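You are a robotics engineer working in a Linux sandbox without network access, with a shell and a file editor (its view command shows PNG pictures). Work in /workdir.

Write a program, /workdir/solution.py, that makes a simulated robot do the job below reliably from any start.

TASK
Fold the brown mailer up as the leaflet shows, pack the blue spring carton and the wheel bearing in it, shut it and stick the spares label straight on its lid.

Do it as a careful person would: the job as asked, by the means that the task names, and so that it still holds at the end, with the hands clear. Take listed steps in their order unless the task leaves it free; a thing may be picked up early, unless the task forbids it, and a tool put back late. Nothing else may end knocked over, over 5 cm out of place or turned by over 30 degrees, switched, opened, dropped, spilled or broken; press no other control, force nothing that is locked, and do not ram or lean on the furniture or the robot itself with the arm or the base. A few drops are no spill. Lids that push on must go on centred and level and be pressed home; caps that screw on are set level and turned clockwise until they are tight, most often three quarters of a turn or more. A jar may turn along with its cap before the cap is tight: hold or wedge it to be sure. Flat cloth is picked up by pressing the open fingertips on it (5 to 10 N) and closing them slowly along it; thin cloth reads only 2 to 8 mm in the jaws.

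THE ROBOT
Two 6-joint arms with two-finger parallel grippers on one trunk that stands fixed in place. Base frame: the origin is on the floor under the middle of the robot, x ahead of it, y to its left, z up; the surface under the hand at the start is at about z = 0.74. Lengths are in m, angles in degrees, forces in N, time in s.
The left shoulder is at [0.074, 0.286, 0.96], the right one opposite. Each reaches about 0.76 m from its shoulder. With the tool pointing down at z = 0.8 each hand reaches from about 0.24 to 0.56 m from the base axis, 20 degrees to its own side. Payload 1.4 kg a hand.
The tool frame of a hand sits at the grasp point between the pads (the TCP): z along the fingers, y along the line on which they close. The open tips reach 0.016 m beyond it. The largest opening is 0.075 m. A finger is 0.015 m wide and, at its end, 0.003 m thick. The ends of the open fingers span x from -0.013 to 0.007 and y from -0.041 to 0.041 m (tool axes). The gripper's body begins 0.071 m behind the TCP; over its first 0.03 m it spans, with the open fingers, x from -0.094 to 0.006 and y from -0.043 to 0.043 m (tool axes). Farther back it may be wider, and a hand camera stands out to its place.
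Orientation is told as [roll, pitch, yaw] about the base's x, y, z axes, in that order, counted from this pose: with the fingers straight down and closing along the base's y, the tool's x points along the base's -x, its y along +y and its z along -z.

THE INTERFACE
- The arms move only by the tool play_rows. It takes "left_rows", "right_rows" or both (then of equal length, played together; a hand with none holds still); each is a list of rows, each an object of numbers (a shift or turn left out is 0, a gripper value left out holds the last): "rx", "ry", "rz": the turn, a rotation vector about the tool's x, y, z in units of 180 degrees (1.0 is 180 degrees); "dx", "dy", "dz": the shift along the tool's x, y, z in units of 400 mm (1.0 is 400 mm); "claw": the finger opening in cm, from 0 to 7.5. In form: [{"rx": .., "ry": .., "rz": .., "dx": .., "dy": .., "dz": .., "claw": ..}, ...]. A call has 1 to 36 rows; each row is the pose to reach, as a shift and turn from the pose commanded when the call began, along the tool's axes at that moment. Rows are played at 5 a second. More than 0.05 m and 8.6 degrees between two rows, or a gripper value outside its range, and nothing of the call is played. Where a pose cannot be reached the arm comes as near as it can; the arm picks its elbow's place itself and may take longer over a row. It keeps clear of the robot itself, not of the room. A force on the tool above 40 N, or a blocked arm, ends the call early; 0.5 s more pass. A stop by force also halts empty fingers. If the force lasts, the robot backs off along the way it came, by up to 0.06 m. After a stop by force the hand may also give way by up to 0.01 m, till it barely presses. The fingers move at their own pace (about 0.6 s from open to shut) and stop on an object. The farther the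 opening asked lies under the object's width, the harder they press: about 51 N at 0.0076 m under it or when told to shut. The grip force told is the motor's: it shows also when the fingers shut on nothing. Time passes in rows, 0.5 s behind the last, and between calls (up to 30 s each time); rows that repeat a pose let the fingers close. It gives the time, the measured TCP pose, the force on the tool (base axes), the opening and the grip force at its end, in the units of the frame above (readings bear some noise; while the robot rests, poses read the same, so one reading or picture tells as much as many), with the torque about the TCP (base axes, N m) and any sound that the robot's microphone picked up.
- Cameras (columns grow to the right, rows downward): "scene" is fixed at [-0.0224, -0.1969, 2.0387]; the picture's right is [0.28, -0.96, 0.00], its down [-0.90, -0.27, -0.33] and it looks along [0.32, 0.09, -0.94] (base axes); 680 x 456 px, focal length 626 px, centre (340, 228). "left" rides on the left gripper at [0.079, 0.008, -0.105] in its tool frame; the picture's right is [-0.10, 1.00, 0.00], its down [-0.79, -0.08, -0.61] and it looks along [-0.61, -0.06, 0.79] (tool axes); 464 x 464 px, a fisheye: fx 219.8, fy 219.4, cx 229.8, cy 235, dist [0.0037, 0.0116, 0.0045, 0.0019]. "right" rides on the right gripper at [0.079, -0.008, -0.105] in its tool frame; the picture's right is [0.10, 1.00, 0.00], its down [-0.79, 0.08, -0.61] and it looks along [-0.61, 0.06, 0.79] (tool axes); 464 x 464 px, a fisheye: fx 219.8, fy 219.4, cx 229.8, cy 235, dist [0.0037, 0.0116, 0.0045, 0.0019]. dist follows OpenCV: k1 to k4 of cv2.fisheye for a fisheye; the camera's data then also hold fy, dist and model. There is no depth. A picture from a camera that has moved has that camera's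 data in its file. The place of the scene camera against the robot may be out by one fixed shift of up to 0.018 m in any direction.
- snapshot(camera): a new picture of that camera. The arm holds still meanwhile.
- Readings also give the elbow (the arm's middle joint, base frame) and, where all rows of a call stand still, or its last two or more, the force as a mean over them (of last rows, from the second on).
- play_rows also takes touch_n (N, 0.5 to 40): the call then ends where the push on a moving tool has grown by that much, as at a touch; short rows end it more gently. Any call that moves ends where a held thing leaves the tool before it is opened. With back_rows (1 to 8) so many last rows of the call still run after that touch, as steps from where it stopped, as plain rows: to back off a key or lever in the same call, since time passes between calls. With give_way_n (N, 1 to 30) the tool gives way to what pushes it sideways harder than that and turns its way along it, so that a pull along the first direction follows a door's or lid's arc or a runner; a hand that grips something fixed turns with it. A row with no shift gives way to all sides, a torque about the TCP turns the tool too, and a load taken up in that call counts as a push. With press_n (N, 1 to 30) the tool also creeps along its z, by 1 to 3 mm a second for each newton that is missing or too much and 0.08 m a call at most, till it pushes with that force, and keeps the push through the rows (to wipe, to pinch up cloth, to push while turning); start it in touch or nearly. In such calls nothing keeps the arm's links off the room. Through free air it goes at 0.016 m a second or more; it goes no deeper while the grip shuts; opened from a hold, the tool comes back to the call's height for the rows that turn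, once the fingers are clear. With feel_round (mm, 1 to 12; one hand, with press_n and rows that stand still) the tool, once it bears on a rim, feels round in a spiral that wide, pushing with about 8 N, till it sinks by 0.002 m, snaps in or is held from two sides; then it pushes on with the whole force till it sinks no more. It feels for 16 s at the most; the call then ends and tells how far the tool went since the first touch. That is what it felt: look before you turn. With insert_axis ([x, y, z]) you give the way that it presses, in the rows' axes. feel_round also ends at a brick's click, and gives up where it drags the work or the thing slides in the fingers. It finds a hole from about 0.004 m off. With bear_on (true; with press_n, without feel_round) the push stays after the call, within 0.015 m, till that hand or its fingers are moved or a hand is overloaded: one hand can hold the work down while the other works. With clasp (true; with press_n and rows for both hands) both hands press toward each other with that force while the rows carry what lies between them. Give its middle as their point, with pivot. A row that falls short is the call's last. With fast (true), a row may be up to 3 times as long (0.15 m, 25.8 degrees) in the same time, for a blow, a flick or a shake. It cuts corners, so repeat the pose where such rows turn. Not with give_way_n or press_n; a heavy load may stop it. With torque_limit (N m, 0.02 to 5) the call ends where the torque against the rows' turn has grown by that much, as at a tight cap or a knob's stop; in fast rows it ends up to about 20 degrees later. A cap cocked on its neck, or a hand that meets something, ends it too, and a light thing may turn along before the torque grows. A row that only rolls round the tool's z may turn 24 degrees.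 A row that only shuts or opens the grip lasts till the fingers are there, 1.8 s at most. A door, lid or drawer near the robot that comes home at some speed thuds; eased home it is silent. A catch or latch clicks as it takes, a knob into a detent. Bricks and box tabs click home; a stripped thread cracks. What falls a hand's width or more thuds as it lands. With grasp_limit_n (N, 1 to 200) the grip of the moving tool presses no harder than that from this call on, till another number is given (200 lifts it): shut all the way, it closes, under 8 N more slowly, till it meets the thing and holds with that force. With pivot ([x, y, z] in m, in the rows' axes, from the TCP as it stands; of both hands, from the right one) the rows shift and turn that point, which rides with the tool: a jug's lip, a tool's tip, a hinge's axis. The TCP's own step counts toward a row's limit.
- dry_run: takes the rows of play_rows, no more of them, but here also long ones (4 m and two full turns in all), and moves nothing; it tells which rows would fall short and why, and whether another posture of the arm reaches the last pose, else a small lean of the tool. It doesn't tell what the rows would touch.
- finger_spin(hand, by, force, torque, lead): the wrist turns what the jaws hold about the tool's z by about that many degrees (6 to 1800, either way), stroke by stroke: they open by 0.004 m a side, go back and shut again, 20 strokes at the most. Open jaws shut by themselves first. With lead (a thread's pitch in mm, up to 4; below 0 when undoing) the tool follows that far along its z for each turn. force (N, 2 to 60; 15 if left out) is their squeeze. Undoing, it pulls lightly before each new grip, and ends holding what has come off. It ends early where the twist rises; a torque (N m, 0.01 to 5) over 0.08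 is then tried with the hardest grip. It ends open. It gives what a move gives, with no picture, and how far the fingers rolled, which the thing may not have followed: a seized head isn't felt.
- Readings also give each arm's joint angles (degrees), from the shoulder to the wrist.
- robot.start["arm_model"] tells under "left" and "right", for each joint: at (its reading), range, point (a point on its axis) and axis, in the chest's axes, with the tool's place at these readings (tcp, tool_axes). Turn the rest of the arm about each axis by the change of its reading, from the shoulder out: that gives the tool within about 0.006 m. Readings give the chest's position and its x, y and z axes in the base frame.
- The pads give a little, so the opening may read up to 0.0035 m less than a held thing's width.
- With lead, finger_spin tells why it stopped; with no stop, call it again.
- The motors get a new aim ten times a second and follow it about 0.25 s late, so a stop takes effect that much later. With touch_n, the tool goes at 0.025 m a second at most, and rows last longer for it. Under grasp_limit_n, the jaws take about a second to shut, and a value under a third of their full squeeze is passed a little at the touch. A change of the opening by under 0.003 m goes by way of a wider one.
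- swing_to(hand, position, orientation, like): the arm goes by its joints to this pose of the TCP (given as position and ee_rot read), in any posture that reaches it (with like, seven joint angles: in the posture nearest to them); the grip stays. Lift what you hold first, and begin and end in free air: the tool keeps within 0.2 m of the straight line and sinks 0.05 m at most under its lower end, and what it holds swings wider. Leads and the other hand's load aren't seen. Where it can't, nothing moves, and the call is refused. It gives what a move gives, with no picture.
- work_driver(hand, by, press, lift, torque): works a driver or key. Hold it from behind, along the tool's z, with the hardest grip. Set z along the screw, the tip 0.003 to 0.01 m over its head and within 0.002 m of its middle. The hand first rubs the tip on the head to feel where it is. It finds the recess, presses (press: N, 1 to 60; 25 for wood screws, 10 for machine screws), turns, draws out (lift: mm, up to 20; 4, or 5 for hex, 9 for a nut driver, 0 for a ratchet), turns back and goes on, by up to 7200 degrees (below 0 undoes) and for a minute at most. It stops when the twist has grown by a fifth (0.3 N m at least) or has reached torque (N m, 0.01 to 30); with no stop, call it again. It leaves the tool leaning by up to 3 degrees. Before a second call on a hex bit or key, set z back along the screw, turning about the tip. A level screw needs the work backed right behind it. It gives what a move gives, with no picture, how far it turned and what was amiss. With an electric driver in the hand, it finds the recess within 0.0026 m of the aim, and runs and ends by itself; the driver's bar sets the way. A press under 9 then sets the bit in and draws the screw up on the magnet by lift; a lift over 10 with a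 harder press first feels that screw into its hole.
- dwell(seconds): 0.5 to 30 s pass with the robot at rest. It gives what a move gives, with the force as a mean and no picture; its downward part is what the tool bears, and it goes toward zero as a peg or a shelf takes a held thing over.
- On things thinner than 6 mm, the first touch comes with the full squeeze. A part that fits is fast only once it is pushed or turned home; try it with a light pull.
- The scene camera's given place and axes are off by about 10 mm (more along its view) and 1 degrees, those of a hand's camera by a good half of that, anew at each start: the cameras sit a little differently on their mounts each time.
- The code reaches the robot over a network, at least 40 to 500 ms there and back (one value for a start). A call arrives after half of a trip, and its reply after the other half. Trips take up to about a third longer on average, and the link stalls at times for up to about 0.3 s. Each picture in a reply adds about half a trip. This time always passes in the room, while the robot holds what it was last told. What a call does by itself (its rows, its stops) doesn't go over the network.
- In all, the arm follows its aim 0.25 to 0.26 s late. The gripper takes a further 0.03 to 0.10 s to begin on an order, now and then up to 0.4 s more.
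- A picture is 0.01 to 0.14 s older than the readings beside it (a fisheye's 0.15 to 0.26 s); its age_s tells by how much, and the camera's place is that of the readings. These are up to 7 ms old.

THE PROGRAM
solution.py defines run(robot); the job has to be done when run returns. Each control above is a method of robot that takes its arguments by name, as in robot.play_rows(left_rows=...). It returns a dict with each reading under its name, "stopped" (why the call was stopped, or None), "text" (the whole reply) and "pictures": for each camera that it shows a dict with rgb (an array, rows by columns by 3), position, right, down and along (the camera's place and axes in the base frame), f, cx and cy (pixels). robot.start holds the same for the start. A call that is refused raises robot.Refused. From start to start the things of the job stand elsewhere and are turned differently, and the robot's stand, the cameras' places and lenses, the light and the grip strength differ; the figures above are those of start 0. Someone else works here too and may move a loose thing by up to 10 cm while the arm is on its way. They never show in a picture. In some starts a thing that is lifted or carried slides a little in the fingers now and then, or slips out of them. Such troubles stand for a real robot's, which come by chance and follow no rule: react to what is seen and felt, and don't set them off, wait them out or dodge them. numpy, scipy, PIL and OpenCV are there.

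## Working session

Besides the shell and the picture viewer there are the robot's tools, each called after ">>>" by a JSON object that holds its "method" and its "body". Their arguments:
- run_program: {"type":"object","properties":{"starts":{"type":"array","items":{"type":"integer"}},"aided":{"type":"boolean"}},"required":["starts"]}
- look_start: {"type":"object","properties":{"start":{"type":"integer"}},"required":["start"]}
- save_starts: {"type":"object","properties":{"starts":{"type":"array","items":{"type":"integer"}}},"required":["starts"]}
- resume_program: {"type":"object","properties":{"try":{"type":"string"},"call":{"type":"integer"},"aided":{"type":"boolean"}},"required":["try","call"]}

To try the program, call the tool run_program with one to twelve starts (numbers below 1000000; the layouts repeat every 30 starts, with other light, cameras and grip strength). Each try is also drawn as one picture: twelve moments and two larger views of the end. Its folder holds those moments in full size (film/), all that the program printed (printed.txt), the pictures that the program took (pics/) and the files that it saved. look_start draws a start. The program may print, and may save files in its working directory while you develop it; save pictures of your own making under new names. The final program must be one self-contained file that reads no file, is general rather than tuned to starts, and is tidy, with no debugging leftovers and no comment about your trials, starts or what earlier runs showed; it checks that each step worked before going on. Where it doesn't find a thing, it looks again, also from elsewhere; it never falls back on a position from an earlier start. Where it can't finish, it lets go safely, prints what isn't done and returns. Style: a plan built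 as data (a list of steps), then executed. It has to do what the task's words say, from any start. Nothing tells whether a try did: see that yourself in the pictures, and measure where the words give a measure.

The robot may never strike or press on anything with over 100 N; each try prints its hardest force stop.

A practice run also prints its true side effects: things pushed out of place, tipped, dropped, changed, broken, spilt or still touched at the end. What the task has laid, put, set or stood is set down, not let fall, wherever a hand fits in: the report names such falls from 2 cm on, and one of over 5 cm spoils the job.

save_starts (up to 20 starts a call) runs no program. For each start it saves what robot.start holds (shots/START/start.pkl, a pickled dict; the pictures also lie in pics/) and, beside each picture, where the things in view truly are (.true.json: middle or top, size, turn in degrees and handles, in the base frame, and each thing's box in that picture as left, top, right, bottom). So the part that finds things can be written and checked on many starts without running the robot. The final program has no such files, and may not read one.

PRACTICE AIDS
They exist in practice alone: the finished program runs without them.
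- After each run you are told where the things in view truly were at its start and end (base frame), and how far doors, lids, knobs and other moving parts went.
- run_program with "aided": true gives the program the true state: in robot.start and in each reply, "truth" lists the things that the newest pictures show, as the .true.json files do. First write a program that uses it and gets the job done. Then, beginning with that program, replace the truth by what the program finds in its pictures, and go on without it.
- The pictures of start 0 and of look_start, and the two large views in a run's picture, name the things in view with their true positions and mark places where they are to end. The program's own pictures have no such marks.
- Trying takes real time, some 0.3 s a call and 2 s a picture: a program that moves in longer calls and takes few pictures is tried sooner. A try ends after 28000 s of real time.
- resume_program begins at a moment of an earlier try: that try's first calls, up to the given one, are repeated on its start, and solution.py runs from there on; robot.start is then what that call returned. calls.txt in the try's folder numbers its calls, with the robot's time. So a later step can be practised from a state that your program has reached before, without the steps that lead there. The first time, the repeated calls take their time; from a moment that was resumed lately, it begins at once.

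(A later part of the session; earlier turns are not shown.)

```bash
cd /workdir && wc -l src/*.py && cat src/opening.py
```

```text
    62 src/clear.py
   326 src/close.py
   233 src/core.py
    64 src/exp.py
    91 src/find.py
    54 src/flat0.py
   290 src/job.py
   162 src/lab.py
   112 src/mailer.py
     4 src/main.py
   330 src/moves.py
   203 src/moves0.py
   321 src/opening.py
    90 src/plan.py
   177 src/push.py
     1 src/res.py
   226 src/rig.py
    50 src/rig0.py
   166 src/sight.py
   279 src/spots.py
    46 src/tips.py
   165 src/world.py
    51 src/x0.py
    28 src/x1.py
    15 src/x10.py
    40 src/x11.py
    63 src/x12.py
    70 src/x13.py
    64 src/x14.py
    51 src/x15.py
    21 src/x16.py
    33 src/x17.py
    28 src/x2.py
    54 src/x3.py
    74 src/x4.py
    41 src/x5.py
    63 src/x6.py
    23 src/x7.py
    24 src/x8.py
    30 src/x9.py
    39 src/y1.py
     3 src/y2.py
     6 src/y3.py
     6 src/y4.py
    11 src/z1.py
     5 src/z2.py
    17 src/z3.py
    17 src/z4.py
    10 src/z5.py
    11 src/z6.py
     7 src/z7.py
  4357 total


# ------------------------------------------- finding the things and making room

# Where each thing is searched for at first: the middle of a region and how far it reaches in x and y.
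REGIONS = {"carton": ((0.46, 0.15), (0.32, 0.6)), "bearing": ((0.46, 0.15), (0.32, 0.6)), "feeder": ((0.48, -0.27), (0.27, 0.3)),
           "leaflet": ((0.72, 0.05), (0.2, 0.38))}
LOOKOUTS = [(0.36, 0.1, 0.98, -20, -15), (0.36, 0.36, 0.98, 10, -15), (0.46, 0.14, 1.0, -10, -40), (0.44, 0.44, 1.0, 20, -35)]
STATIONS = sorted(product((0.34, 0.355, 0.37, 0.4, 0.43, 0.46), (0.06, 0.09, 0.12, 0.15, 0.18, 0.21), (-27, -20, -12, -4)),
                  key=lambda p: np.linalg.norm(np.subtract(p, (0.4, 0.14, -18)) * (1, 1, 0.002)))
CARRY_HEIGHT = 35

Load = namedtuple("Load", "name grip origin")


def lookout(side, x, y, z, yaw, pitch, roll=0):
    sign = -SIGN[side]
    return Spot(frame(attitude(sign * yaw, pitch, sign * roll), (x, sign * y, z)))


class Opening(Hands):
    """Looking round, and getting the loose things and the flat blank to where the hands can work."""

    def pictures(self):
        """Pictures from one place after another, for as long as something is searched for."""
        yield self.shoot("scene")
        free = [side for side in SIDES if not self.holder or self.holder.side != side]
        for side in free:
            self.park(side)
        yield self.shoot("scene")
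        for side in free:
            for place in LOOKOUTS:
                if self.travel(side, lookout(side, *place)):
                    yield self.shoot(side)
            self.park(side)

    def see(self, name, shot, anywhere=False):
        """Take a thing's place from a picture, if it shows there."""
        middle, reach = REGIONS[name]
        searches = [(self.things[name].pose, 0.13)] if name in self.things else []
        for pose, reach in searches + [(frame(None, (*middle, TABLE + LOOKS[name].height)), reach)] * anywhere:
            found = locate(shot, LOOKS[name], pose, reach)
            if found.agreement > 0.8 and found.score > 0.45:
                self.things[name] = Block(name, found.pose)
                return True
        return False

    def search(self, name, shots=()):
        if not any(self.see(name, shot, True) for shot in chain(shots, self.pictures())):
            raise Fail(f"the {name} isn't to be seen")

    def search_mailer(self):
        for shot in self.pictures():
            guess, swing = placed(0.42, 0, heading(self.world.box())), 50 if self.has_station() else None
            found = locate(shot, mailer_looks(self.world), guess, (0.22, 0.35), swing, 2)
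            if found.agreement > 0.75:
                self.world.put_box(*found.pose[:2, 3], heading(found.pose), 0.05, 5)
                if self.fit(shot):
                    return
        raise Fail("the mailer isn't to be seen")

    def find_mailer(self, *cameras):
        """Look with one camera after another till one shows the mailer, else search for it."""
        if not any(self.look(camera).found for camera in (*cameras, "scene")):
            if self.holder:
                raise Fail("the mailer has moved in the fingers")
            self.search_mailer()

    def survey(self):
        """Fit the arms and the cameras to each other by views of the blank, then find everything else."""
        shots = []
        for side in SIDES:
            self.world.see_fingertips(Shot(self.robot.start["pictures"][side], side, self.world))
            self.park(side)
        self.search_mailer()
        for side in SIDES:
            x, y, _ = carry(self.world.box(), BALANCE)
            for ahead, *rest in ((0, 0.94, -25, -8), (0.02, 0.89, 20, -20, -20)):
                self.go(side, lookout(side, np.clip(x + ahead, 0.34, 0.45), np.clip(0.125 - SIGN[side] * y, 0, 0.3), *rest), 3)
                shots.append(self.look(side))
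            self.park(side)
        shots = [self.look("scene"), self.shoot("left"), self.shoot("right"), *shots]
        for shot in shots:
            shot.pose = self.world.camera(shot)
            shot.balance(self.whites[shot.camera])
        for name in REGIONS:
            self.search(name, shots)
        self.map_table(shots)
        self.station = need(self.choose([placed(*p) for p in STATIONS], self.station_margin, 0.0125), "there is no room to fold")

    def has_station(self):
        return self.station is not None

    def is_finished(self, part):
        return part in self.finished

    def is_at(self, place):
        return place in self.places and np.less(apart(self.world.box(), self.places[place]), (0.025, 9)).all()

    def clear_hands(self):
        """Put a carried item back, let go of the mailer and park the hands."""
        if self.load:
            with suppress(Fail):
                self.put(self.load.origin)
        if self.load:
            below = self.tool("left") @ inverse(self.load.grip)
            self.set_down(frame(turn(UP, heading(below)), (*below[:2, 3], self.load.origin[2, 3])))
        for side in SIDES if self.holder and self.holder.side == "right" else SIDES[::-1]:
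            self.back_off(side)
        if self.holder and self.holder.name == "tuck flap":
            self.expect({"tuck flap": min(self.world.fold("tuck flap"), max(self.holder.lag - 12, 33))}, 10)
        self.holder = None

    def recover(self, panels):
        self.clear_hands()
        if self.has_station():
            self.review(panels)

    def review(self, panels):
        """See again where everything is, and how the panels stand that were being worked on."""
        self.world.loosen_box(0.005, 2)
        self.world.loosen_folds(4)
        shot = self.inspect("scene", *panels)
        if not shot.found:
            self.search_mailer()
            shot = self.inspect("scene", *panels)
        for name in REGIONS:
            if name in self.things:
                self.see(name, shot)
            elif name not in self.finished:
                self.search(name, [shot])

    def map_table(self, shots):
        """Find the table's near left corner, which the room's wall stands beside."""
        def edge(ticks, along, outward, contrast):
            points = spatial(np.add.outer(ticks, along * 1j) * outward)
            rises = np.hstack([shot.rise(points, 0.012 * spatial(np.complex128(outward), 0)) for shot in shots])
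            return next((tick for tick, row in zip(ticks, rises) if (row < -contrast).sum() > 10 + (row >= -contrast).sum()), ticks[-1]) + 0.012

        near = -edge(np.arange(-0.4, -0.15, 0.003), np.arange(-0.5, 0.55, 0.01), -1, 0.1)
        left = edge(np.arange(0.5, 0.8, 0.003), -np.arange(near, 0.8, 0.01), 1j, 0.3)
        self.things["wall"] = Block("wall", placed(near, left, 0))

    def station_margin(self, box, least):
        """The room for raising the front and back walls at this place, once the items are out of the way."""
        with self.without(*ITEMS):
            return self.worst(least, lambda: self.fits([box]), lambda: (self.on_table(box[:3, 3]) - 0.04, "table's edge"),
                              lambda: self.back_way(box, least)[1], lambda: self.front_margin(box, least))

    def is_at_station(self):
        box = self.world.box()
        near = np.less(apart(box, self.station), (0.03, 10)).all()
        return self.world.fold("back wall") >= 12 or (near and self.station_margin(box, 0.002)[0] > 0.002)

    def elbow_room(self, points):
        """How far points on the table are from where the mailer and the hands will be."""
        hand = self.balls_at("left", Site(self.station, Stance("left", "tuck flap", 1, -30, 0)).on(LOWEST, 74, claw=SCOOP_GAP))[0]
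        low = hand[:, 2] - RADII < TABLE + 0.04
        taken = np.vstack([carry(box, BLANK.points[::3]) for box in (self.station, placed(*SIDE_PLACES["right"][0]))] + [hand[low]])
        room = cdist(points[:, :2], taken[:, :2]) - np.r_[np.zeros(len(taken) - low.sum()), RADII[low]]
        inner = np.linalg.norm(points[:, :2] - carry(self.station, BALANCE)[:2], axis=1) - 0.2
        return np.min([room.min(1), inner, points[:, 1] - 0.25], 0)

    def is_aside(self, name):
        return name in self.places and apart(self.things[name].pose, self.places[name])[0] < 0.02

    def grip_for(self, name, pitches, goals=lambda yaw: [], awkward=False):
        """A grip in which the left hand can take an item and bring it to the goals; if need be an awkward one."""
        thing = self.things[name]
        bearing = np.degrees(np.angle(planar(thing.pose[:3, 3] - self.world.chains["left"].points[0])))
        yaws = sorted(range(0, 360, 180 if name == "carton" else 15), key=lambda a: abs(wrap(heading(thing.pose) + a - bearing)))

        def judge(grip, least):
            spots = [Spot(pose @ grip_on(name, *grip), claw=0.074 if pose is thing.pose else ITEMS[name][1], touch=())
                     for pose in (thing.pose, raised(thing.pose, 50), *goals(grip[0]))]
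            return self.margin("left", spots, None, least)

        grips = list(product(yaws[:13], pitches))
        if awkward and name == "carton":
            grips += [(yaw + skew, pitch, short, roll) for roll in (0, 11, -11) for skew in (0, 20, -20) for short in (0, 0.022)
                      for yaw, pitch in grips]
        with self.without(name):
            return self.choose(grips, judge, 0.012)

    def free_place(self, name, grip):
        """A place on the table, out of the way, where the left hand can set an item down and take it again for packing."""
        points = spatial(np.add.outer(np.arange(0.2, 0.75, 0.01), 1j * np.arange(0.2, 0.75, 0.01)).ravel(), TABLE + LOOKS[name].height)
        others = np.min([b.distance(points) for b in self.things.values() if b.name != name], 0)
        blank, shoulder = BLANK.distances(self.world.panels(), points).min(0), self.world.chains["left"].points[0]
        far = np.abs(planar(points - shoulder))
        worth = np.minimum(self.elbow_room(points), 0.11) + np.minimum(others - 0.09, 0) + 0.5 * np.minimum(blank, 0.1)
        worth = np.where((others > 0.05) & (blank > 0.05) & (self.on_table(points) > 0.045), worth - 0.15 * np.abs(far - 0.4), -1)

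        def judge(pose, least):
            return self.margin("left", [Spot(pose @ g, claw=0.074, touch=()) for g in (grip, grip_on(name, yaw, PACK_PITCH))], None, least)

        yaw = heading(grip @ frame(DOWN))
        places = (frame(turn(UP, np.degrees(np.angle(planar(points[k] - shoulder))) + swivel - yaw), points[k])
                  for k in np.argsort(-worth)[:600] if worth[k] > -1 for swivel in (0, -30))
        with self.without(name):
            return need(self.choose(places, judge, 0.02), f"there is no free place for the {name}")

    def take(self, name, grip):
        """Lift an item with the left hand."""
        self.arrive("left", lambda: Spot(raised(self.things[name].pose, 55) @ grip, claw=0.074), name)
        pose = self.things.pop(name).pose
        self.move("left", [Spot(raised(pose, 35) @ grip), Spot(pose @ grip)], 0.008, rest=2)
        self.move("left", [Spot(pose @ grip, claw=0)], rest=5, grasp_limit_n=ITEM_SQUEEZE)
        self.load = Load(name, grip, pose)
        self.move("left", [self.shifted("left", CARRY_HEIGHT)], 0.015)
        self.check_load()

    def bring(self, pose):
        """Carry the held item to a pose, and see there how it sits in the fingers."""
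        name, grip, _ = self.load
        arrived = self.travel("left", Spot(pose @ grip))
        self.check_load()
        if not arrived:
            raise Fail(f"the {name} can't be brought to its place")
        shot = self.look("left")
        found = locate(shot, LOOKS[name], self.tool("left") @ inverse(grip), 0.025, 20)
        if found.agreement > 0.75 and found.score > 0.35:
            self.load = self.load._replace(grip=inverse(found.pose) @ self.tool("left"))

    def check_load(self):
        name = self.load.name
        if abs(self.gap("left") - ITEMS[name][1]) > 0.008:
            self.load = None
            raise Fail(f"the {name} isn't in the hand")

    def set_down(self, pose):
        """Lower the held item onto a place and open the fingers a little."""
        name, grip, _ = self.load
        self.check_load()
        self.move("left", [Spot(raised(pose, 12) @ grip)], 0.015, rest=0)
        self.move("left", [Spot(pose @ grip, force=(0, 0, -2))], 0.005, rest=2)
        self.move("left", [Spot(pose @ grip, claw=ITEMS[name][1] + 0.009)], rest=3, grasp_limit_n=200)
        self.load = None

    def put(self, pose):
        name = self.load.name
        self.bring(raised(pose, CARRY_HEIGHT))
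        self.set_down(pose)
        self.move("left", [self.shifted("left", 55)], 0.015)
        self.things[name] = Block(name, pose)
        self.see(name, self.shoot("left"))

    def put_aside(self, name):
        """Leave an item where it is if it is out of the way and handy there, else move it."""
        place = self.things[name].pose[None, :3, 3]
        if self.elbow_room(place)[0] < 0.025 + ITEMS[name][0] / 2 or self.grip_for(name, (PACK_PITCH,)) is None:
            self.move_aside(name)
        self.places[name] = self.things[name].pose

    def move_aside(self, name):
        grip = need(self.grip_for(name, (-22, PACK_PITCH, -10, -45, 5), awkward=True), f"the left hand can't get at the {name}")
        place = self.free_place(name, grip_on(name, *grip))
        self.park("right")
        self.take(name, grip_on(name, *grip))
        self.put(place)

    def drag_way(self, box, goal):
        """How the left hand can draw the blank to the goal by its tuck flap: its stance and the places on the way."""
        def places(swerve):
            return [frame(None, (swerve * np.sin(np.pi * s), 0, 0)) @ blend(box, goal, s) for s in np.linspace(0, 1, 7)[1:]]

        def judge(way, least):
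            stance, path = way
            spots = [Site(box, stance).on(LOWEST, 76), *(Site(p, stance).on(50) for p in (box, *path[1::2])),
                     Site(goal, stance).on(80), Site(goal, stance).on(45, 76)]
            room = min(self.fits(path[:-1]), (self.on_table(np.array([carry(p, BALANCE) for p in path])).min() - 0.02, "table's edge"))
            return self.worst(least, lambda: (room[0] + 0.008, room[1]), lambda: self.margin("left", spots, None, least))

        paths = [places(swerve) for swerve in (0, -0.03, 0.03, -0.06)]
        return self.choose(product(self.stances("tuck flap", (-25, -15, -35, -42), (0, 35, -35), ("left",)), paths), judge, 0.015)

    def within_reach(self):
        """Whether the left hand can get hold of the tuck flap and draw the blank to its station."""
        box = self.world.box()
        if not self.has_handle() and self.pick_up_way(box, "tuck flap", ("left",), 0.012, 0.01) is None:
            return False
        return self.is_at_station() or self.drag_way(box, self.station) is not None

    def has_handle(self):
        """Whether the tuck flap stands far enough off the table to be taken."""
        return self.world.fold("tuck flap") >= RAISED or self.world.fold("back wall") >= 12

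    def next_push(self, plan):
        box, lying = self.world.box(), self.world.panels()[:, 2, 2] > 0.99

        def judge(spots, least):
            sliding_well = all(trails(self.world.chains[side], s, s.force / SLIDE_PRESS + UP) for s in (spots[3], spots[-3]))
            return self.margin(side, spots[1::2], None, least) if sliding_well else (-1.0, "friction")

        for _, side, stroke, count in plan.options(box)[:150]:
            tips = carry(box, BALANCE + spatial(stroke.tips[:count + 1], 0))
            if lying[stroke.panel] and self.on_table(tips).min() > 0.02:
                attitudes = push_attitudes(self.world.chains[side], tips[count // 2], (0, 30, -30))
                axes = self.choose(attitudes, lambda a, least: judge(stroke.spots(box, a, count), least), 0.02, 0.008)
                if axes is not None:
                    return side, stroke, axes, count
        raise Fail("the blank can't be pushed any nearer")

    def push_blank(self):
        """Push the flat blank by its edge, stroke by stroke, till its tuck flap is within reach."""
        plan = None
        for _ in range(12):
            if self.within_reach():
                return
            plan = plan or PushPlan(self)
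            side, stroke, axes, count = self.next_push(plan)
            self.park(other(side))
            self.arrive(side, lambda: stroke.spots(self.world.box(), axes, count)[0])
            box = self.world.box()
            spots = stroke.spots(box, axes, count)
            if self.move(side, spots[:3], 0.006, rest=0) and self.move(side, spots[3:-2], 0.0105):
                self.move(side, spots[-2:], 0.015, rest=0)
            self.move(side, [self.shifted(side, 70)], rest=2)
            goal = stroke.after(box, count)
            self.world.put_box(*goal[:2, 3], heading(goal), 0.025, 10)
            self.find_mailer(side)
```

```bash
cd /workdir && cat src/sight.py src/find.py
```

```text
# ------------------------------------------------- following the mailer's edges

CHROMA = 3.0


class Shot(View):
    """A picture, with what the edge search needs of it."""

    def __init__(self, data, camera, world):
        super().__init__(data)
        self.camera, self.given = camera, self.pose
        if camera in SIDES:
            self.joints = world.chains[camera].solve(self.given @ inverse(world.mounts[camera]))
        self.smooth = cv2.GaussianBlur(self.rgb.astype("f4"), (0, 0), 0.7)
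        self.light, self.blue = self.smooth.mean(-1), self.smooth[..., 2].copy()
        self.hidden = np.zeros(self.light.shape, "f4")
        self.white = self.redness = self.paleness = self.card = None

    def balance(self, white):
        """Take this colour for the table's. Card is redder than that even in shadow, and paleness rises at its edge."""
        red, green, _ = np.moveaxis((self.smooth + 4) / (white + 4), -1, 0).astype("f4")
        self.white, self.redness = white, np.log(red / green)
        self.paleness = self.blue + CHROMA * float(white.mean()) * (green - red)
        self.card = self.evidence("card")

    def table_colour(self):
        """The colour of the bare table, if the picture shows much of it."""
        x, y = np.meshgrid(np.arange(0.34, 0.62, 0.01), np.arange(-0.5, 0.5, 0.01))
        pixels = self.project(np.stack([x, y, 0 * x + TABLE], -1))
        colours = sample(self.smooth, pixels)[self.inside(pixels) & (sample(self.hidden, pixels) == 0)]
        if len(colours) > 500:
            low, high = np.percentile(colours[:, 2], (72, 92))
            return np.median(colours[(colours[:, 2] >= low) & (colours[:, 2] <= high)], 0)
        return np.full(3, 255.0)

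    def rise(self, points, step):
        """How much paler the picture is a step beyond these points than a step before them; NaN where it can't tell."""
        pixels = [self.project(points + way) for way in (-step, step)]
        before, beyond = (np.where(self.inside(p) & (sample(self.hidden, p) == 0), sample(self.blue, p) + 5, np.nan) for p in pixels)
        return np.log(beyond / before)

    def hide(self, centres, radii):
        """Rule out what these balls cover."""
        local = carry(inverse(self.pose), centres)
        room = np.square(local).sum(1) - np.square(radii)
        ahead = room > np.square(radii)
        height, width = self.light.shape
        rays = self.rays(np.stack(np.meshgrid(np.arange(0.5, width, 2), np.arange(0.5, height, 2)), -1))
        covered = (rays @ local[ahead].T > np.sqrt(room[ahead])).any(-1)
        self.hidden = np.maximum(self.hidden, cv2.resize(covered.astype("f4"), (width, height)))

    def evidence(self, colour):
        """For each pixel, whether it has this colour (1) or not (-1); 0 where it can't tell."""
        red, green, blue = np.moveaxis(np.log((self.smooth + 4) / (self.white + 4)), -1, 0)
        light = self.light / self.white.mean()
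        lit = np.clip((light - 0.15) / 0.1, 0, 1)
        redness, warmth = red - green, red - blue
        if colour == "card":
            value = np.minimum.reduce([(redness - 0.09) / 0.03, (0.4 - redness) / 0.05, (0.62 - green + blue) / 0.1])
        elif colour == "pale":
            value = (0.07 - redness) / 0.04
        elif colour == "dark":
            value, lit = (0.48 - light) / 0.14, 1
        else:
            value = grey_closing((-warmth - 0.3) / 0.15, 9) if colour == "blue" else (redness - 0.33) / 0.1
            lit = np.clip((light - 0.08) / 0.08, 0, 1)
        return (np.clip(value, -1, 1) * lit * (1 - self.hidden)).astype("f4")

    def inside(self, pixels, margin=6):
        height, width = self.light.shape
        ok = (pixels > margin).all(-1) & (pixels < np.array([width, height]) - margin).all(-1)
        return ok & (np.linalg.norm(pixels - self.centre, axis=-1) < 228 if self.dist is not None else True)


class Edges:
    """The edges of the mailer that a picture should show, for one guess of the state."""

    def __init__(self, world, shot, x):
        panels, camera = world.panels(x), world.camera(shot, x)
        eye, owners = camera[:3, 3], panels[BLANK.owner]
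        axes = owners[:, :3, :3]
        local_eye = np.einsum("nji,nj->ni", axes, eye - owners[:, :3, 3])
        cut_seen = ((local_eye - BLANK.points) * BLANK.normals).sum(1) > 0
        level = np.where((local_eye[:, 2] > CARD / 2) != cut_seen, CARD, 0.0)
        points = np.einsum("nij,nj->ni", axes, BLANK.points + level[:, None] * UP) + owners[:, :3, 3]
        ways = np.einsum("nij,nj->ni", axes, np.cross(UP, BLANK.normals))
        into = np.einsum("nij,nj->ni", axes, -0.002 * BLANK.normals + (CARD / 2 - level[:, None]) * UP)
        to_camera = inverse(camera)
        pixels = shot.pixels(carry(to_camera, points))
        slopes = np.stack([(shot.pixels(carry(to_camera, points + 1e-5 * e)) - pixels) / 1e-5 for e in np.eye(3)], -1)
        along = np.einsum("nij,nj->ni", slopes, ways)
        across = np.c_[along[:, 1], -along[:, 0]] / (np.linalg.norm(along, axis=1, keepdims=True) + 1e-9)
        across *= -np.sign((across * np.einsum("nij,nj->ni", slopes, into)).sum(1))[:, None]

        def behind(offset):
            return BLANK.hits(panels, eye, shot.rays(pixels + offset * across) @ camera[:3, :3].T)[0]

        own, near, far = behind(-1.2), behind(1.5), behind(5.0)
        keep = shot.inside(pixels) & (carry(to_camera, points)[:, 2] > 0) & (np.linalg.norm(along, axis=1) > 120)
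        keep &= (own == BLANK.owner) & (near < 0) & (far < 0) & (sample(shot.hidden, pixels[None])[0] == 0)
        self.owner, self.pixels, self.across = BLANK.owner[keep], pixels[keep], across[keep]
        pull = np.einsum("ni,nij->nj", across, slopes)[keep]
        self.wrench = np.c_[pull, np.cross(points[keep], pull)]

    def jacobian(self, twists):
        return np.einsum("ni,nij->nj", self.wrench, twists[self.owner])

    def search(self, shot, reach):
        """How far across each edge the picture has it (pixels), and whether it was found."""
        ticks = np.arange(-np.ceil(reach.max()) - 3, np.ceil(reach.max()) + 3.01, 0.5)
        at = self.pixels[:, None] + self.across[:, None] * ticks[:, None]
        paleness, redness, light = (sample(layer, at) for layer in (shot.paleness, shot.redness, shot.light))
        ticks, step = ticks[6:-6], paleness[:, 8:-4] - paleness[:, 4:-8]
        inner, outer, contrast = redness[:, 1:-11], redness[:, 11:-1], light[:, 12:] / (light[:, :-12] + 1)
        score = step * (inner > 0.11) * (outer < np.minimum(inner - 0.07, 0.15)) * (contrast > 0.6) * (contrast < 5)
        score *= np.abs(ticks) <= reach[:, None]
        best = np.clip((score * np.exp(-0.5 * (ticks / reach[:, None]) ** 2)).argmax(1), 1, len(ticks) - 2)
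        rows = np.arange(len(best))
        before, peak, after = (step[rows, best + k] for k in (-1, 0, 1))
        found = (score[rows, best] > 10) & (peak >= np.maximum(before, after) - 1)
        return ticks[best] + 0.5 * np.clip(0.5 * (before - after) / (before - 2 * peak + after - 1e-6), -1, 1), found


def silhouette(shot, panels):
    """The pixels that the mailer covers."""
    local = carry(inverse(shot.pose), BLANK.rim(panels))
    pixels = np.round(np.clip(shot.pixels(local), -500, 1200) * 4).astype(np.int32)
    outline = np.zeros(shot.light.shape, "f4")
    for k in range(len(BLANK.names)):
        rim = pixels[(BLANK.owner == k) & (local[:, 2] > 0)]
        if len(rim) > 2:
            cv2.fillPoly(outline, [rim], 1, shift=2)
    return outline


Fit = namedtuple("Fit", "x cov count share surprise")


def follow_edges(world, shot, x=None, limit=30.0):
    """Fit the state to a picture, beginning at x and searching so many pixels at the most.

    The fit tells how many edge points agree, their share of those that agree or disagree, and how unlikely the change is.
    """
    x = world.x.copy() if x is None else x.copy()
    twists = world.twists(shot, x)
    for _ in range(7):
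        edges = Edges(world, shot, x)
        if len(edges.owner) < 8:
            return Fit(world.x, world.cov, 0, 0.0, 0.0)
        jac = edges.jacobian(twists)
        doubt = np.sqrt(np.maximum(np.einsum("ni,ni->n", jac @ world.cov, jac), 0))
        reach = np.clip(2.5 * doubt + 2, 2.5, limit)
        offsets, found = edges.search(shot, reach)
        target, change = offsets + jac @ (x - world.x), x - world.x
        for scale in (1.0, 0.5, 0.25, 0.15, 0.15):
            weights = found / (1 + ((target - jac @ change) / np.maximum(0.7, scale * reach)) ** 2) / 1.5 ** 2
            cov = world.posterior(jac, weights)
            change = cov @ (jac.T * weights) @ target
        x, limit = world.x + change, max(3.0, min(limit, reach.max()) * 0.6)
    agree = found & (np.abs(target - jac @ change) < 1.2)
    inner, outer = sample(shot.card, edges.pixels + edges.across * [[[-2.0]], [[4.0]]])
    disagree = ~agree & ((inner < -0.5) | (outer > 0.5))
    share = agree.sum() / (agree.sum() + disagree.sum() + 1)
    return Fit(x, cov, agree.sum(), share, change @ np.linalg.solve(world.cov, change))


# ------------------------------------------------------- finding things in a picture

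ITEMS = {"carton": (0.085, 0.045, 0.019), "bearing": (0.047, 0.047, 0.017)}
LABEL = (0.06, 0.09, 0.0)
FEEDER, FEEDER_MIDDLE = (0.12, 0.118, 0.075), (0.0, 0.038, -0.0375)
LEAFLET_LEAN = 36.0

Looks = namedtuple("Looks", "colour parts height swing cell")
Match = namedtuple("Match", "pose score agreement")


def corners(size, middle=(0, 0, 0)):
    return np.array(list(product((-0.5, 0.5), repeat=3))) * size + middle


def disc(radius, height):
    return np.array([(*np.multiply(radius, cos_sin(a)), height) for a in range(0, 360, 15)])


def printed(*points):
    """Points on the leaflet, given in mm to the left and up the sheet from the middle of its foot."""
    cos, sin = cos_sin(LEAFLET_LEAN)
    return np.array([(up * sin, left, up * cos) for left, up in points]) / 1000


# Each part is a convex patch with the colour (1), without it (-1) or unknown (0); around them the colour is absent.
LOOKS = {
    "carton": Looks("blue", [(corners(ITEMS["carton"]), 1)], 0.0095, 90, 0.0045),
    "bearing": Looks("red", [(disc(0.019, 0.0085), 1), (disc(0.012, 0.0085), -1)], 0.0085, 0, 0.002),
    "feeder": Looks("dark", [(corners((0.12, 0.11, 0.075), FEEDER_MIDDLE), 1), (corners(LABEL), -1)], 0.075, 180, 0.005),
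    "label": Looks("pale", [(corners(LABEL), 1)], 0.0622, 30, 0.002),
    "label's far half": Looks("pale", [(corners(LABEL), 0), (corners((0.06, 0.045, 0), (0, 0.0225, 0)), 1)], 0.0622, 25, 0.002),
    "leaflet": Looks("card", [(printed((157, 40), (157, 55), (125, 78), (49, 52), (49, 37), (82, 7)), 1),
                              (printed((-44, 7), (-44, 74), (-158, 74), (-158, 7)), 1),
                              (printed((-95, 16), (-95, 66), (-130, 66), (-130, 16)), -1)], 0.0, 15, 0.005),
}


def mailer_looks(world):
    panels = inverse(world.box()) @ world.panels()
    return Looks("card", [(carry(p, np.c_[o, 0 * o[:, 0]]), 1) for p, o in zip(panels, BLANK.outlines)], 0.0, 180, 0.009)


def match(shot, looks, pose, reach, spins, cell):
    """The best place of a thing within reach (m) of a pose, among these turns, in a picture laid flat at its height."""
    eye, middle = shot.pose[:3, 3], pose[:3, 3]

    def flattened(points):
        return (eye - middle + (points - eye) * (middle[2] - eye[2]) / np.minimum(points[:, 2:] - eye[2], -0.04))[:, :2] / cell

    poses = [pose @ frame(turn(UP, spin)) for spin in spins]
    patches = [[flattened(carry(p, points)) for points, _ in looks.parts] for p in poses]
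    border = int(np.ceil(2 * looks.cell / cell))
    half = min(int(max(np.abs(patch).max() for group in patches for patch in group)) + border + 1, 220)
    far = np.ceil(np.broadcast_to(reach, 2) / cell).astype(int)
    x, y = np.meshgrid(*(np.arange(-half - n, half + n + 1) * cell for n in far))
    local = carry(inverse(shot.pose), middle + np.stack([x, y, 0 * x], -1))
    pixels = shot.pixels(local)
    seen = sample(shot.evidence(looks.colour), pixels) * (shot.inside(pixels, 1) & (local[..., 2] > 0))
    best = Match(pose, -1.0, 0.0)
    for turned, group in zip(poses, patches):
        kernel, covered = np.zeros((2, 2 * half + 1, 2 * half + 1), "f4")
        for patch, (_, weight) in zip(group, looks.parts):
            hull = cv2.convexHull(np.round((patch + half) * 16).astype(np.int32))
            cv2.fillConvexPoly(kernel, hull, weight, shift=4)
            cv2.fillConvexPoly(covered, hull, 1, shift=4)
        kernel -= cv2.dilate(covered, cv2.getStructuringElement(cv2.MORPH_ELLIPSE, (2 * border + 1,) * 2)) - covered
        sides = [np.maximum(sign * kernel, 0) for sign in (1, -1)]
        kernel = (sides[0] / (sides[0].sum() + 1) - sides[1] / (sides[1].sum() + 1)) / 2
        scores = cv2.matchTemplate(seen, kernel, cv2.TM_CCORR)
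        if scores.max() > best.score:
            rows, columns = np.nonzero(scores > scores.max() - 0.001)
            row, column = np.unravel_index(scores.argmax(), scores.shape)
            near = np.hypot(rows - row, columns - column) < 4
            shift = (np.array([columns[near].mean(), rows[near].mean()]) - far) * cell
            known = np.abs(seen[row:row + len(kernel), column:column + len(kernel)] * kernel).sum()
            best = Match(frame(None, (*shift, 0)) @ turned, scores.max(), scores.max() / (known + 1e-6))
    return best


def locate(shot, looks, pose, reach, swing=None, rounds=3):
    """Search for a thing, from coarse to fine."""
    size = max(np.linalg.norm(points[:, :2], axis=1).max() for points, _ in looks.parts)
    swing, cell = looks.swing if swing is None else min(swing, looks.swing), looks.cell
    for _ in range(rounds):
        step = np.degrees(1.5 * cell / size)
        found = match(shot, looks, pose, reach, steps(-swing, swing, step), cell)
        pose, reach, swing, cell = found.pose, 3 * cell, min(swing, 1.2 * step), cell / 2.5
    return found
```

```bash
cd /workdir && cat src/moves.py
```

```text
# ------------------------------------------------------------- working the card

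SURPRISE = 45.0


class Fail(Exception):
    """A step can't be done."""


def need(thing, trouble):
    if thing is None:
        raise Fail(trouble)
    return thing


class Hands(Rig):
    """The moves that the steps of the job are made of."""

    def choose(self, options, judge, enough=0.025, least=0.002):
        """The first option with room enough, else the one with the most; None if none has any."""
        best, most = None, (least, "none")
        for option in options:
            room = judge(option, most[0])
            if room[0] > most[0]:
                best, most = option, room
            if room[0] >= enough:
                break
        self.chosen = most
        return best

    @staticmethod
    def worst(least, *tests):
        """The least room of several tests, taken in turn till one falls below least."""
        out = (1.0, "")
        for test in tests:
            out = min(out, test())
            if out[0] < least:
                break
        return out

    @contextmanager
    def without(self, *names):
        """Leave these things out of account for a while."""
        things = self.things
        self.things = {name: thing for name, thing in things.items() if name not in names}
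        try:
            yield
        finally:
            self.things = things

    def balls_at(self, side, spot, gap=0.003):
        return self.balls(side, self.world.readings_for(side, spot.pose), spot.claw or gap, self.command(side, spot))

    def fits(self, boxes, folds=None):
        """The least distance of the mailer, at these places, from the other things."""
        rims = np.vstack([BLANK.rim(self.world.supposing(box, folds or {}))[::2] for box in boxes])
        return min([(trunk_distance(rims).min(), "trunk")] + [(b.distance(rims).min(), b.name) for b in self.things.values()])

    def on_table(self, points):
        """How far points lie inside the table's near and left edges."""
        return ((points - self.things["wall"].pose[:3, 3])[..., :2] * (1, -1)).min(-1)

    def pick_up_way(self, box, name, sides, enough=0.025, least=0.002):
        """The stance in which a hand can pick up a flat flap, if there is one."""
        def judge(stance, least):
            spots = Site(box, stance).pick_up_path()
            tip = Site(box, stance).spot(LENGTH[name] + 6, 0).pose[:3, 3]
            return min(self.margin(stance.side, spots, None, least), (2 * self.on_table(tip), "table's edge"))

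        alongs = (35, -35, 60, -60) if name == "front wall" else (0,)
        return self.choose(self.stances(name, (-15, -25, -5), alongs, sides), judge, enough, least)

    def site(self, stance):
        return Site(self.world.box(), stance)

    def stances(self, name, pitches, alongs=(0,), sides=SIDES):
        return [Stance(s, name, f, p, a) for p, a, s, f in product(pitches, alongs, sides, (1, -1))]

    def look(self, camera, touching=False):
        """Take a picture and fit the mailer and the arm to it; unless a hand is on it, the mailer may be far from where it was."""
        shot = self.shoot(camera)
        self.fit(shot, touching)
        return shot

    def fit(self, shot, touching=False):
        world = self.world
        fit = follow_edges(world, shot)
        if fit.share < 0.93 or fit.surprise > SURPRISE:
            fits = [fit, follow_edges(world.loosened(0.002, 1, 5), shot), follow_edges(world.loosened(0.003, 1, 2, shot.camera), shot)]
            if (fit.share < 0.8 or fit.surprise > SURPRISE) and not (touching or self.holder):
                x = world.moved(locate(shot, mailer_looks(world), world.box(), 0.13, 40, 2).pose)
                fits += [follow_edges(w, shot, x, 10) for w in (world, world.loosened(0.05, 15, 2))]
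            fit = max(fits, key=lambda f: (f.count > 25) * f.share - f.surprise / SURPRISE / 10)
        shot.fit, shot.found = fit, fit.count > 25 and fit.share > 0.68
        if shot.found:
            world.absorb(fit.x, fit.cov)
            shot.pose = world.camera(shot)
        return shot.found

    def inspect(self, camera, *names):
        """Look at the mailer, and take these panels to stand at other angles where that suits the picture clearly better."""
        shot = self.look(camera)

        def gain(shape):
            change = (silhouette(shot, self.world.supposing(None, shape)) - outline) * shot.card
            return change.sum() - 0.5 * np.abs(change).sum()

        for name in names:
            outline = silhouette(shot, self.world.panels())
            best = max((s for s in shapes(name) if any(abs(s[n] - self.world.fold(n)) > 10 for n in s)), key=gain)
            if gain(best) > (25 if camera == "scene" else 150):
                self.expect(best, 8)
                self.fit(shot)
        return shot

    def expect(self, folds, spread):
        for name, angle in folds.items():
            self.world.put_fold(name, angle, spread)

    def go(self, side, spot, rest=2):
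        """Travel to a spot; a hand that doesn't get away is first drawn back, then lifted."""
        for up, back in ((0, 0), (10, 40), (60, 0)):
            if up:
                self.move(side, [self.shifted(side, up, back)], 0.02)
            if self.travel(side, spot, rest):
                return
        raise Fail(f"the {side} hand can't get to its place")

    def arrive(self, side, place, thing=None):
        """Go to a spot that is given against the mailer or another thing, and see from there that it hasn't moved."""
        spot = place()
        self.go(side, spot)
        if thing is None:
            self.find_mailer(side)
        elif not self.see(thing, self.look(side)):
            raise Fail(f"the {thing} isn't where it was")
        if np.greater(apart(place().pose, spot.pose), (0.028, 15)).any() or apart(self.tool(side), spot.pose)[0] > 0.045:
            raise Fail(f"the {thing or 'mailer'} has moved")

    def park(self, side):
        if apart(self.tool(side), parking(side))[0] > 0.05:
            self.go(side, Spot(parking(side)), 0)

    def shifted(self, side, up=0.0, back=0.0, claw=None):
        """The hand's present pose, raised and drawn back along its fingers (mm)."""
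        tool = self.tool(side)
        return Spot(frame(None, (up * UP - back * tool[:3, 2]) / 1000) @ tool, claw=None if claw is None else claw / 1000)

    def insist(self, side, spots, *args, **options):
        """A move through which the card may spring from between the fingers, which stops a call."""
        for spot in spots:
            self.move(side, [spot], *args, **options) or self.move(side, [spot], *args, **options)

    def holds_card(self, side):
        return 0.001 < self.gap(side) < 0.005

    def holds_wall(self, side):
        return 0.005 < self.gap(side) < 0.012

    def prise(self, stance, first, last):
        """Pinch a flat flap's edge against a finger pressed on its crease, and tilt it up a little; tells whether the edge was caught."""
        side, caught = stance.side, False
        self.arrive(side, lambda: self.site(stance).prising(14, first, 74, claw=74))
        site = self.site(stance)
        if self.move(side, [site.prising(0, first, 74), site.prising(0, first, 74, 21)], 0.006, 2.5):
            self.move(side, [site.prising(0, first, 70, 21, 0)], rest=4, grasp_limit_n=16)
            for angle in (8, last):
                if self.gap(side) > 0.04 and self.squeeze(side) > 3:
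                    caught = angle == last
                    self.move(side, [site.prising(0, angle, self.gap(side) * 1000, 22.5 - 0.19 * angle)], 0.012, 5, 0)
        self.move(side, [self.shifted(side, 3, 0, 74), self.shifted(side, 3, 12), self.shifted(side, 10, 30)], 0.015, 4)
        self.world.loosen_box(0.004, 1.5)
        self.expect({stance.name: max(5.0 * caught, self.world.fold(stance.name))}, 4)
        return caught

    def scoop(self, stance):
        """Slide the lower finger under a prised flap's edge, shut, and turn the flap up."""
        side = stance.side
        self.arrive(side, lambda: self.site(stance).scooping(-14, 14))
        self.move(side, [self.site(stance).scooping(-8, 4.5)], 0.004, 2.5)
        self.look(side)
        site, radius = self.site(stance), LENGTH[stance.name] - 11
        self.move(side, [site.scooping(8, 4, 1), site.scooping(14, 4.5, 1)], 0.004, 2.5)
        self.move(side, [site.spot(radius * 0.83, radius * 0.6, SCOOP_LEAN, claw=0)], rest=4, grasp_limit_n=200)
        if self.holds_card(side):
            self.move(side, [site.on(a, radius, 4) for a in steps(LOWEST, 72, 10)], 0.015)
            self.expect({stance.name: 30}, 8)
        self.move(side, [site.on(42, radius, 1), site.on(42, radius, claw=36), site.on(42, 75)], 0.015)
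        self.world.loosen_box(0.008, 2.5)

    def grasp(self, stance):
        """Take a raised flap deep between the fingers."""
        side = stance.side
        self.arrive(side, lambda: self.site(stance).on(max(LOWEST, self.world.fold(stance.name)), 74, claw=SCOOP_GAP, folds={}))
        site, angle = self.site(stance), max(LOWEST, self.world.fold(stance.name))
        self.move(side, [site.on(angle, 70, folds={}), site.on(angle, folds={})], 0.012)
        self.move(side, [site.on(angle, claw=0)], rest=4, grasp_limit_n=200)
        if not self.holds_card(side):
            raise Fail(f"the {side} hand missed the {stance.name}")
        self.holder, self.held_box = stance, site.box
        return site, angle

    def bend(self, site, first, last, press=4.0):
        return self.move(site.stance.side, [site.on(a, press=press) for a in steps(first, last, 10)], 0.015, rest=2)

    def release(self, site, angle):
        self.move(site.stance.side, [site.on(angle, DEEP + 2, claw=36), site.on(angle, 76)], 0.012)
        self.holder = None

    def handle_now(self, stance, lowest, back=0.0, claw=None):
        """The spot that takes the tuck flap where it stands on the lid, the fingers being turned up at least so far."""
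        wall, lid, flap = map(self.world.fold, ("back wall", "lid", "tuck flap"))
        return handle(self.world.box(), stance, wall, lag=max(flap, lowest - wall - lid), lid=lid, back=back, claw=claw, flap=flap)

    def seize(self, stance, lowest):
        """Take the tuck flap on the lifted lid."""
        side = stance.side
        self.arrive(side, lambda: self.handle_now(stance, lowest, 55, 50))
        self.move(side, [self.handle_now(stance, lowest, 45), self.handle_now(stance, lowest)], 0.012)
        self.move(side, [self.handle_now(stance, lowest, claw=0)], rest=4, grasp_limit_n=200)
        if not self.holds_card(side):
            self.expect({"tuck flap": 33}, 12)
            raise Fail(f"the {side} hand missed the tuck flap")
        self.holder, self.held_box = stance, self.world.box()

    def take_handle(self, stance):
        """Take the tuck flap and hold the back wall upright by it."""
        self.seize(stance, 105)
        first = self.handle_now(stance, 105)
        first.force = -5 * UP
        self.move(stance.side, [first], rest=1)
        self.world.loosen_box(0.006, 1.5)

    def take_wall(self, stance):
        """Take the mailer by a finished side wall."""
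        side = stance.side
        self.arrive(side, lambda: astride(self.world.box(), stance, 58, claw=40))
        box = self.world.box()
        self.move(side, [astride(box, stance, 50), astride(box, stance)], 0.012)
        self.move(side, [astride(box, stance, claw=0)], rest=7, grasp_limit_n=20)
        if not self.holds_wall(side):
            raise Fail(f"the {side} hand missed the side wall")
        self.holder, self.held_box = stance, box
        self.world.loosen_box(0.002, 1)

    def hold(self, stance):
        """See to it that the mailer is held down by this hand and panel."""
        if self.holder and self.holder[:2] != stance[:2]:
            self.let_go()
        if not self.holder:
            self.park(other(stance.side))
            {"tuck flap": self.take_handle, "front wall": self.grasp}.get(stance.name, self.take_wall)(stance)
            self.steady()

    def steady(self):
        """Press the held mailer down, see where it has come to lie, and bring its wall upright there."""
        self.hold_down()
        self.find_mailer()
        slid = carry(inverse(self.held_box), self.world.box()[:3, 3])[1]
        if abs(slid) > 0.002 and self.holder.name == "tuck flap":
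            self.held_box = self.held_box @ frame(None, (0, slid, 0))
            self.hold_down()

    def hold_down(self, press=6.0, wall=UPRIGHT):
        self.move(self.holder.side, [holding(self.held_box, self.holder, press, wall)], 0.012, 5, 2)
        if self.holder.name == "tuck flap":
            self.expect({"back wall": wall - 3, "lid": 3, "tuck flap": self.holder.lag}, 3)
        if press:
            self.check_hold()

    def check_hold(self):
        if self.gap(self.holder.side) < 0.001:
            raise Fail("the mailer has slipped from the fingers")

    def let_go(self):
        side, stance = self.holder.side, self.holder
        self.hold_down(0)
        if stance.name == "front wall":
            self.release(Site(self.held_box, stance), UPRIGHT)
        elif stance.name != "tuck flap":
            self.move(side, [astride(self.held_box, stance, 2, claw=36), astride(self.held_box, stance, 58)], 0.012)
        else:
            self.move(side, [handle(self.held_box, stance, claw=56, back=3), handle(self.held_box, stance, back=55)], 0.012)
            self.expect({"back wall": 84, "lid": 2}, 4)
            self.expect({"tuck flap": stance.lag - 7}, 8)
            self.world.loosen_box(0.006, 2)
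        self.holder = None
        self.world.loosen_box(0.002, 1)

    def back_off(self, side):
        """Open a hand that holds the mailer, draw it out of whatever it is in, and park it."""
        if apart(self.tool(side), parking(side))[0] > 0.05:
            if self.gap(side) > 0.001 and self.squeeze(side) > 2:
                self.insist(side, [self.shifted(side), self.shifted(side, claw=min(self.gap(side) * 1000 + 25, 74))], 0.012, rest=3)
            self.insist(side, [self.shifted(side, 8, 45)], 0.015, grasp_limit_n=200)
            self.park(side)

    def shift_box(self, goal):
        """The holding hand slides the mailer to another place."""
        motion = goal @ inverse(self.world.box())
        if np.greater(apart(goal, self.world.box()), (0.008, 3)).any():
            start, self.held_box = self.held_box, motion @ self.held_box
            way = [raised(blend(start, self.held_box, s), 2) for s in np.linspace(0, 1, 5)]
            self.move(self.holder.side, [holding(b, self.holder) for b in way + [self.held_box]], 0.015, 5)
            self.world.put_box(*goal[:2, 3], heading(goal), 0.007, 3)
            self.steady()

    def sweep_path(self, box, name, stick, last, folds=None):
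        return [sweeping(self.world, box, name, stick, a, 26 * (a == 0), folds=folds) for a in steps(0, last, 42)]

    def sweep(self, side, name, stick, last, push, seconds=0):
        """Push an ear or a wing round with the shut fingers, far enough and long enough for it to stay square."""
        def spot(angle, off=0.0, force=0.0):
            return sweeping(self.world, self.world.box(), name, stick, angle, off, force)

        self.arrive(side, lambda: spot(self.world.fold(name), 26))
        first = self.world.fold(name)
        self.move(side, [spot(first, 16), spot(first, 2)], 0.012)
        self.move(side, [spot(a, 0, push) for a in steps(first, 120, 12)], 0.012, 5, 0)
        self.move(side, [spot(a, 0, push) for a in steps(120, last, 12)[1:]], 0.012, 5, 0 if seconds else 12)
        if seconds:
            self.trace(side, [spot(last, 0, push)] * 3)
            self.dwell(seconds)
        self.move(side, [spot(a) for a in steps(last, 80, 14)] + [spot(80, 8)], 0.02, rest=0)
        self.move(side, [self.shifted(side, 30, 25)], 0.02)
        self.expect({name: settled(last) + 0.4 * seconds}, 5)
        self.world.loosen_box(0.003, 1.5)
        self.inspect(side, name)
```

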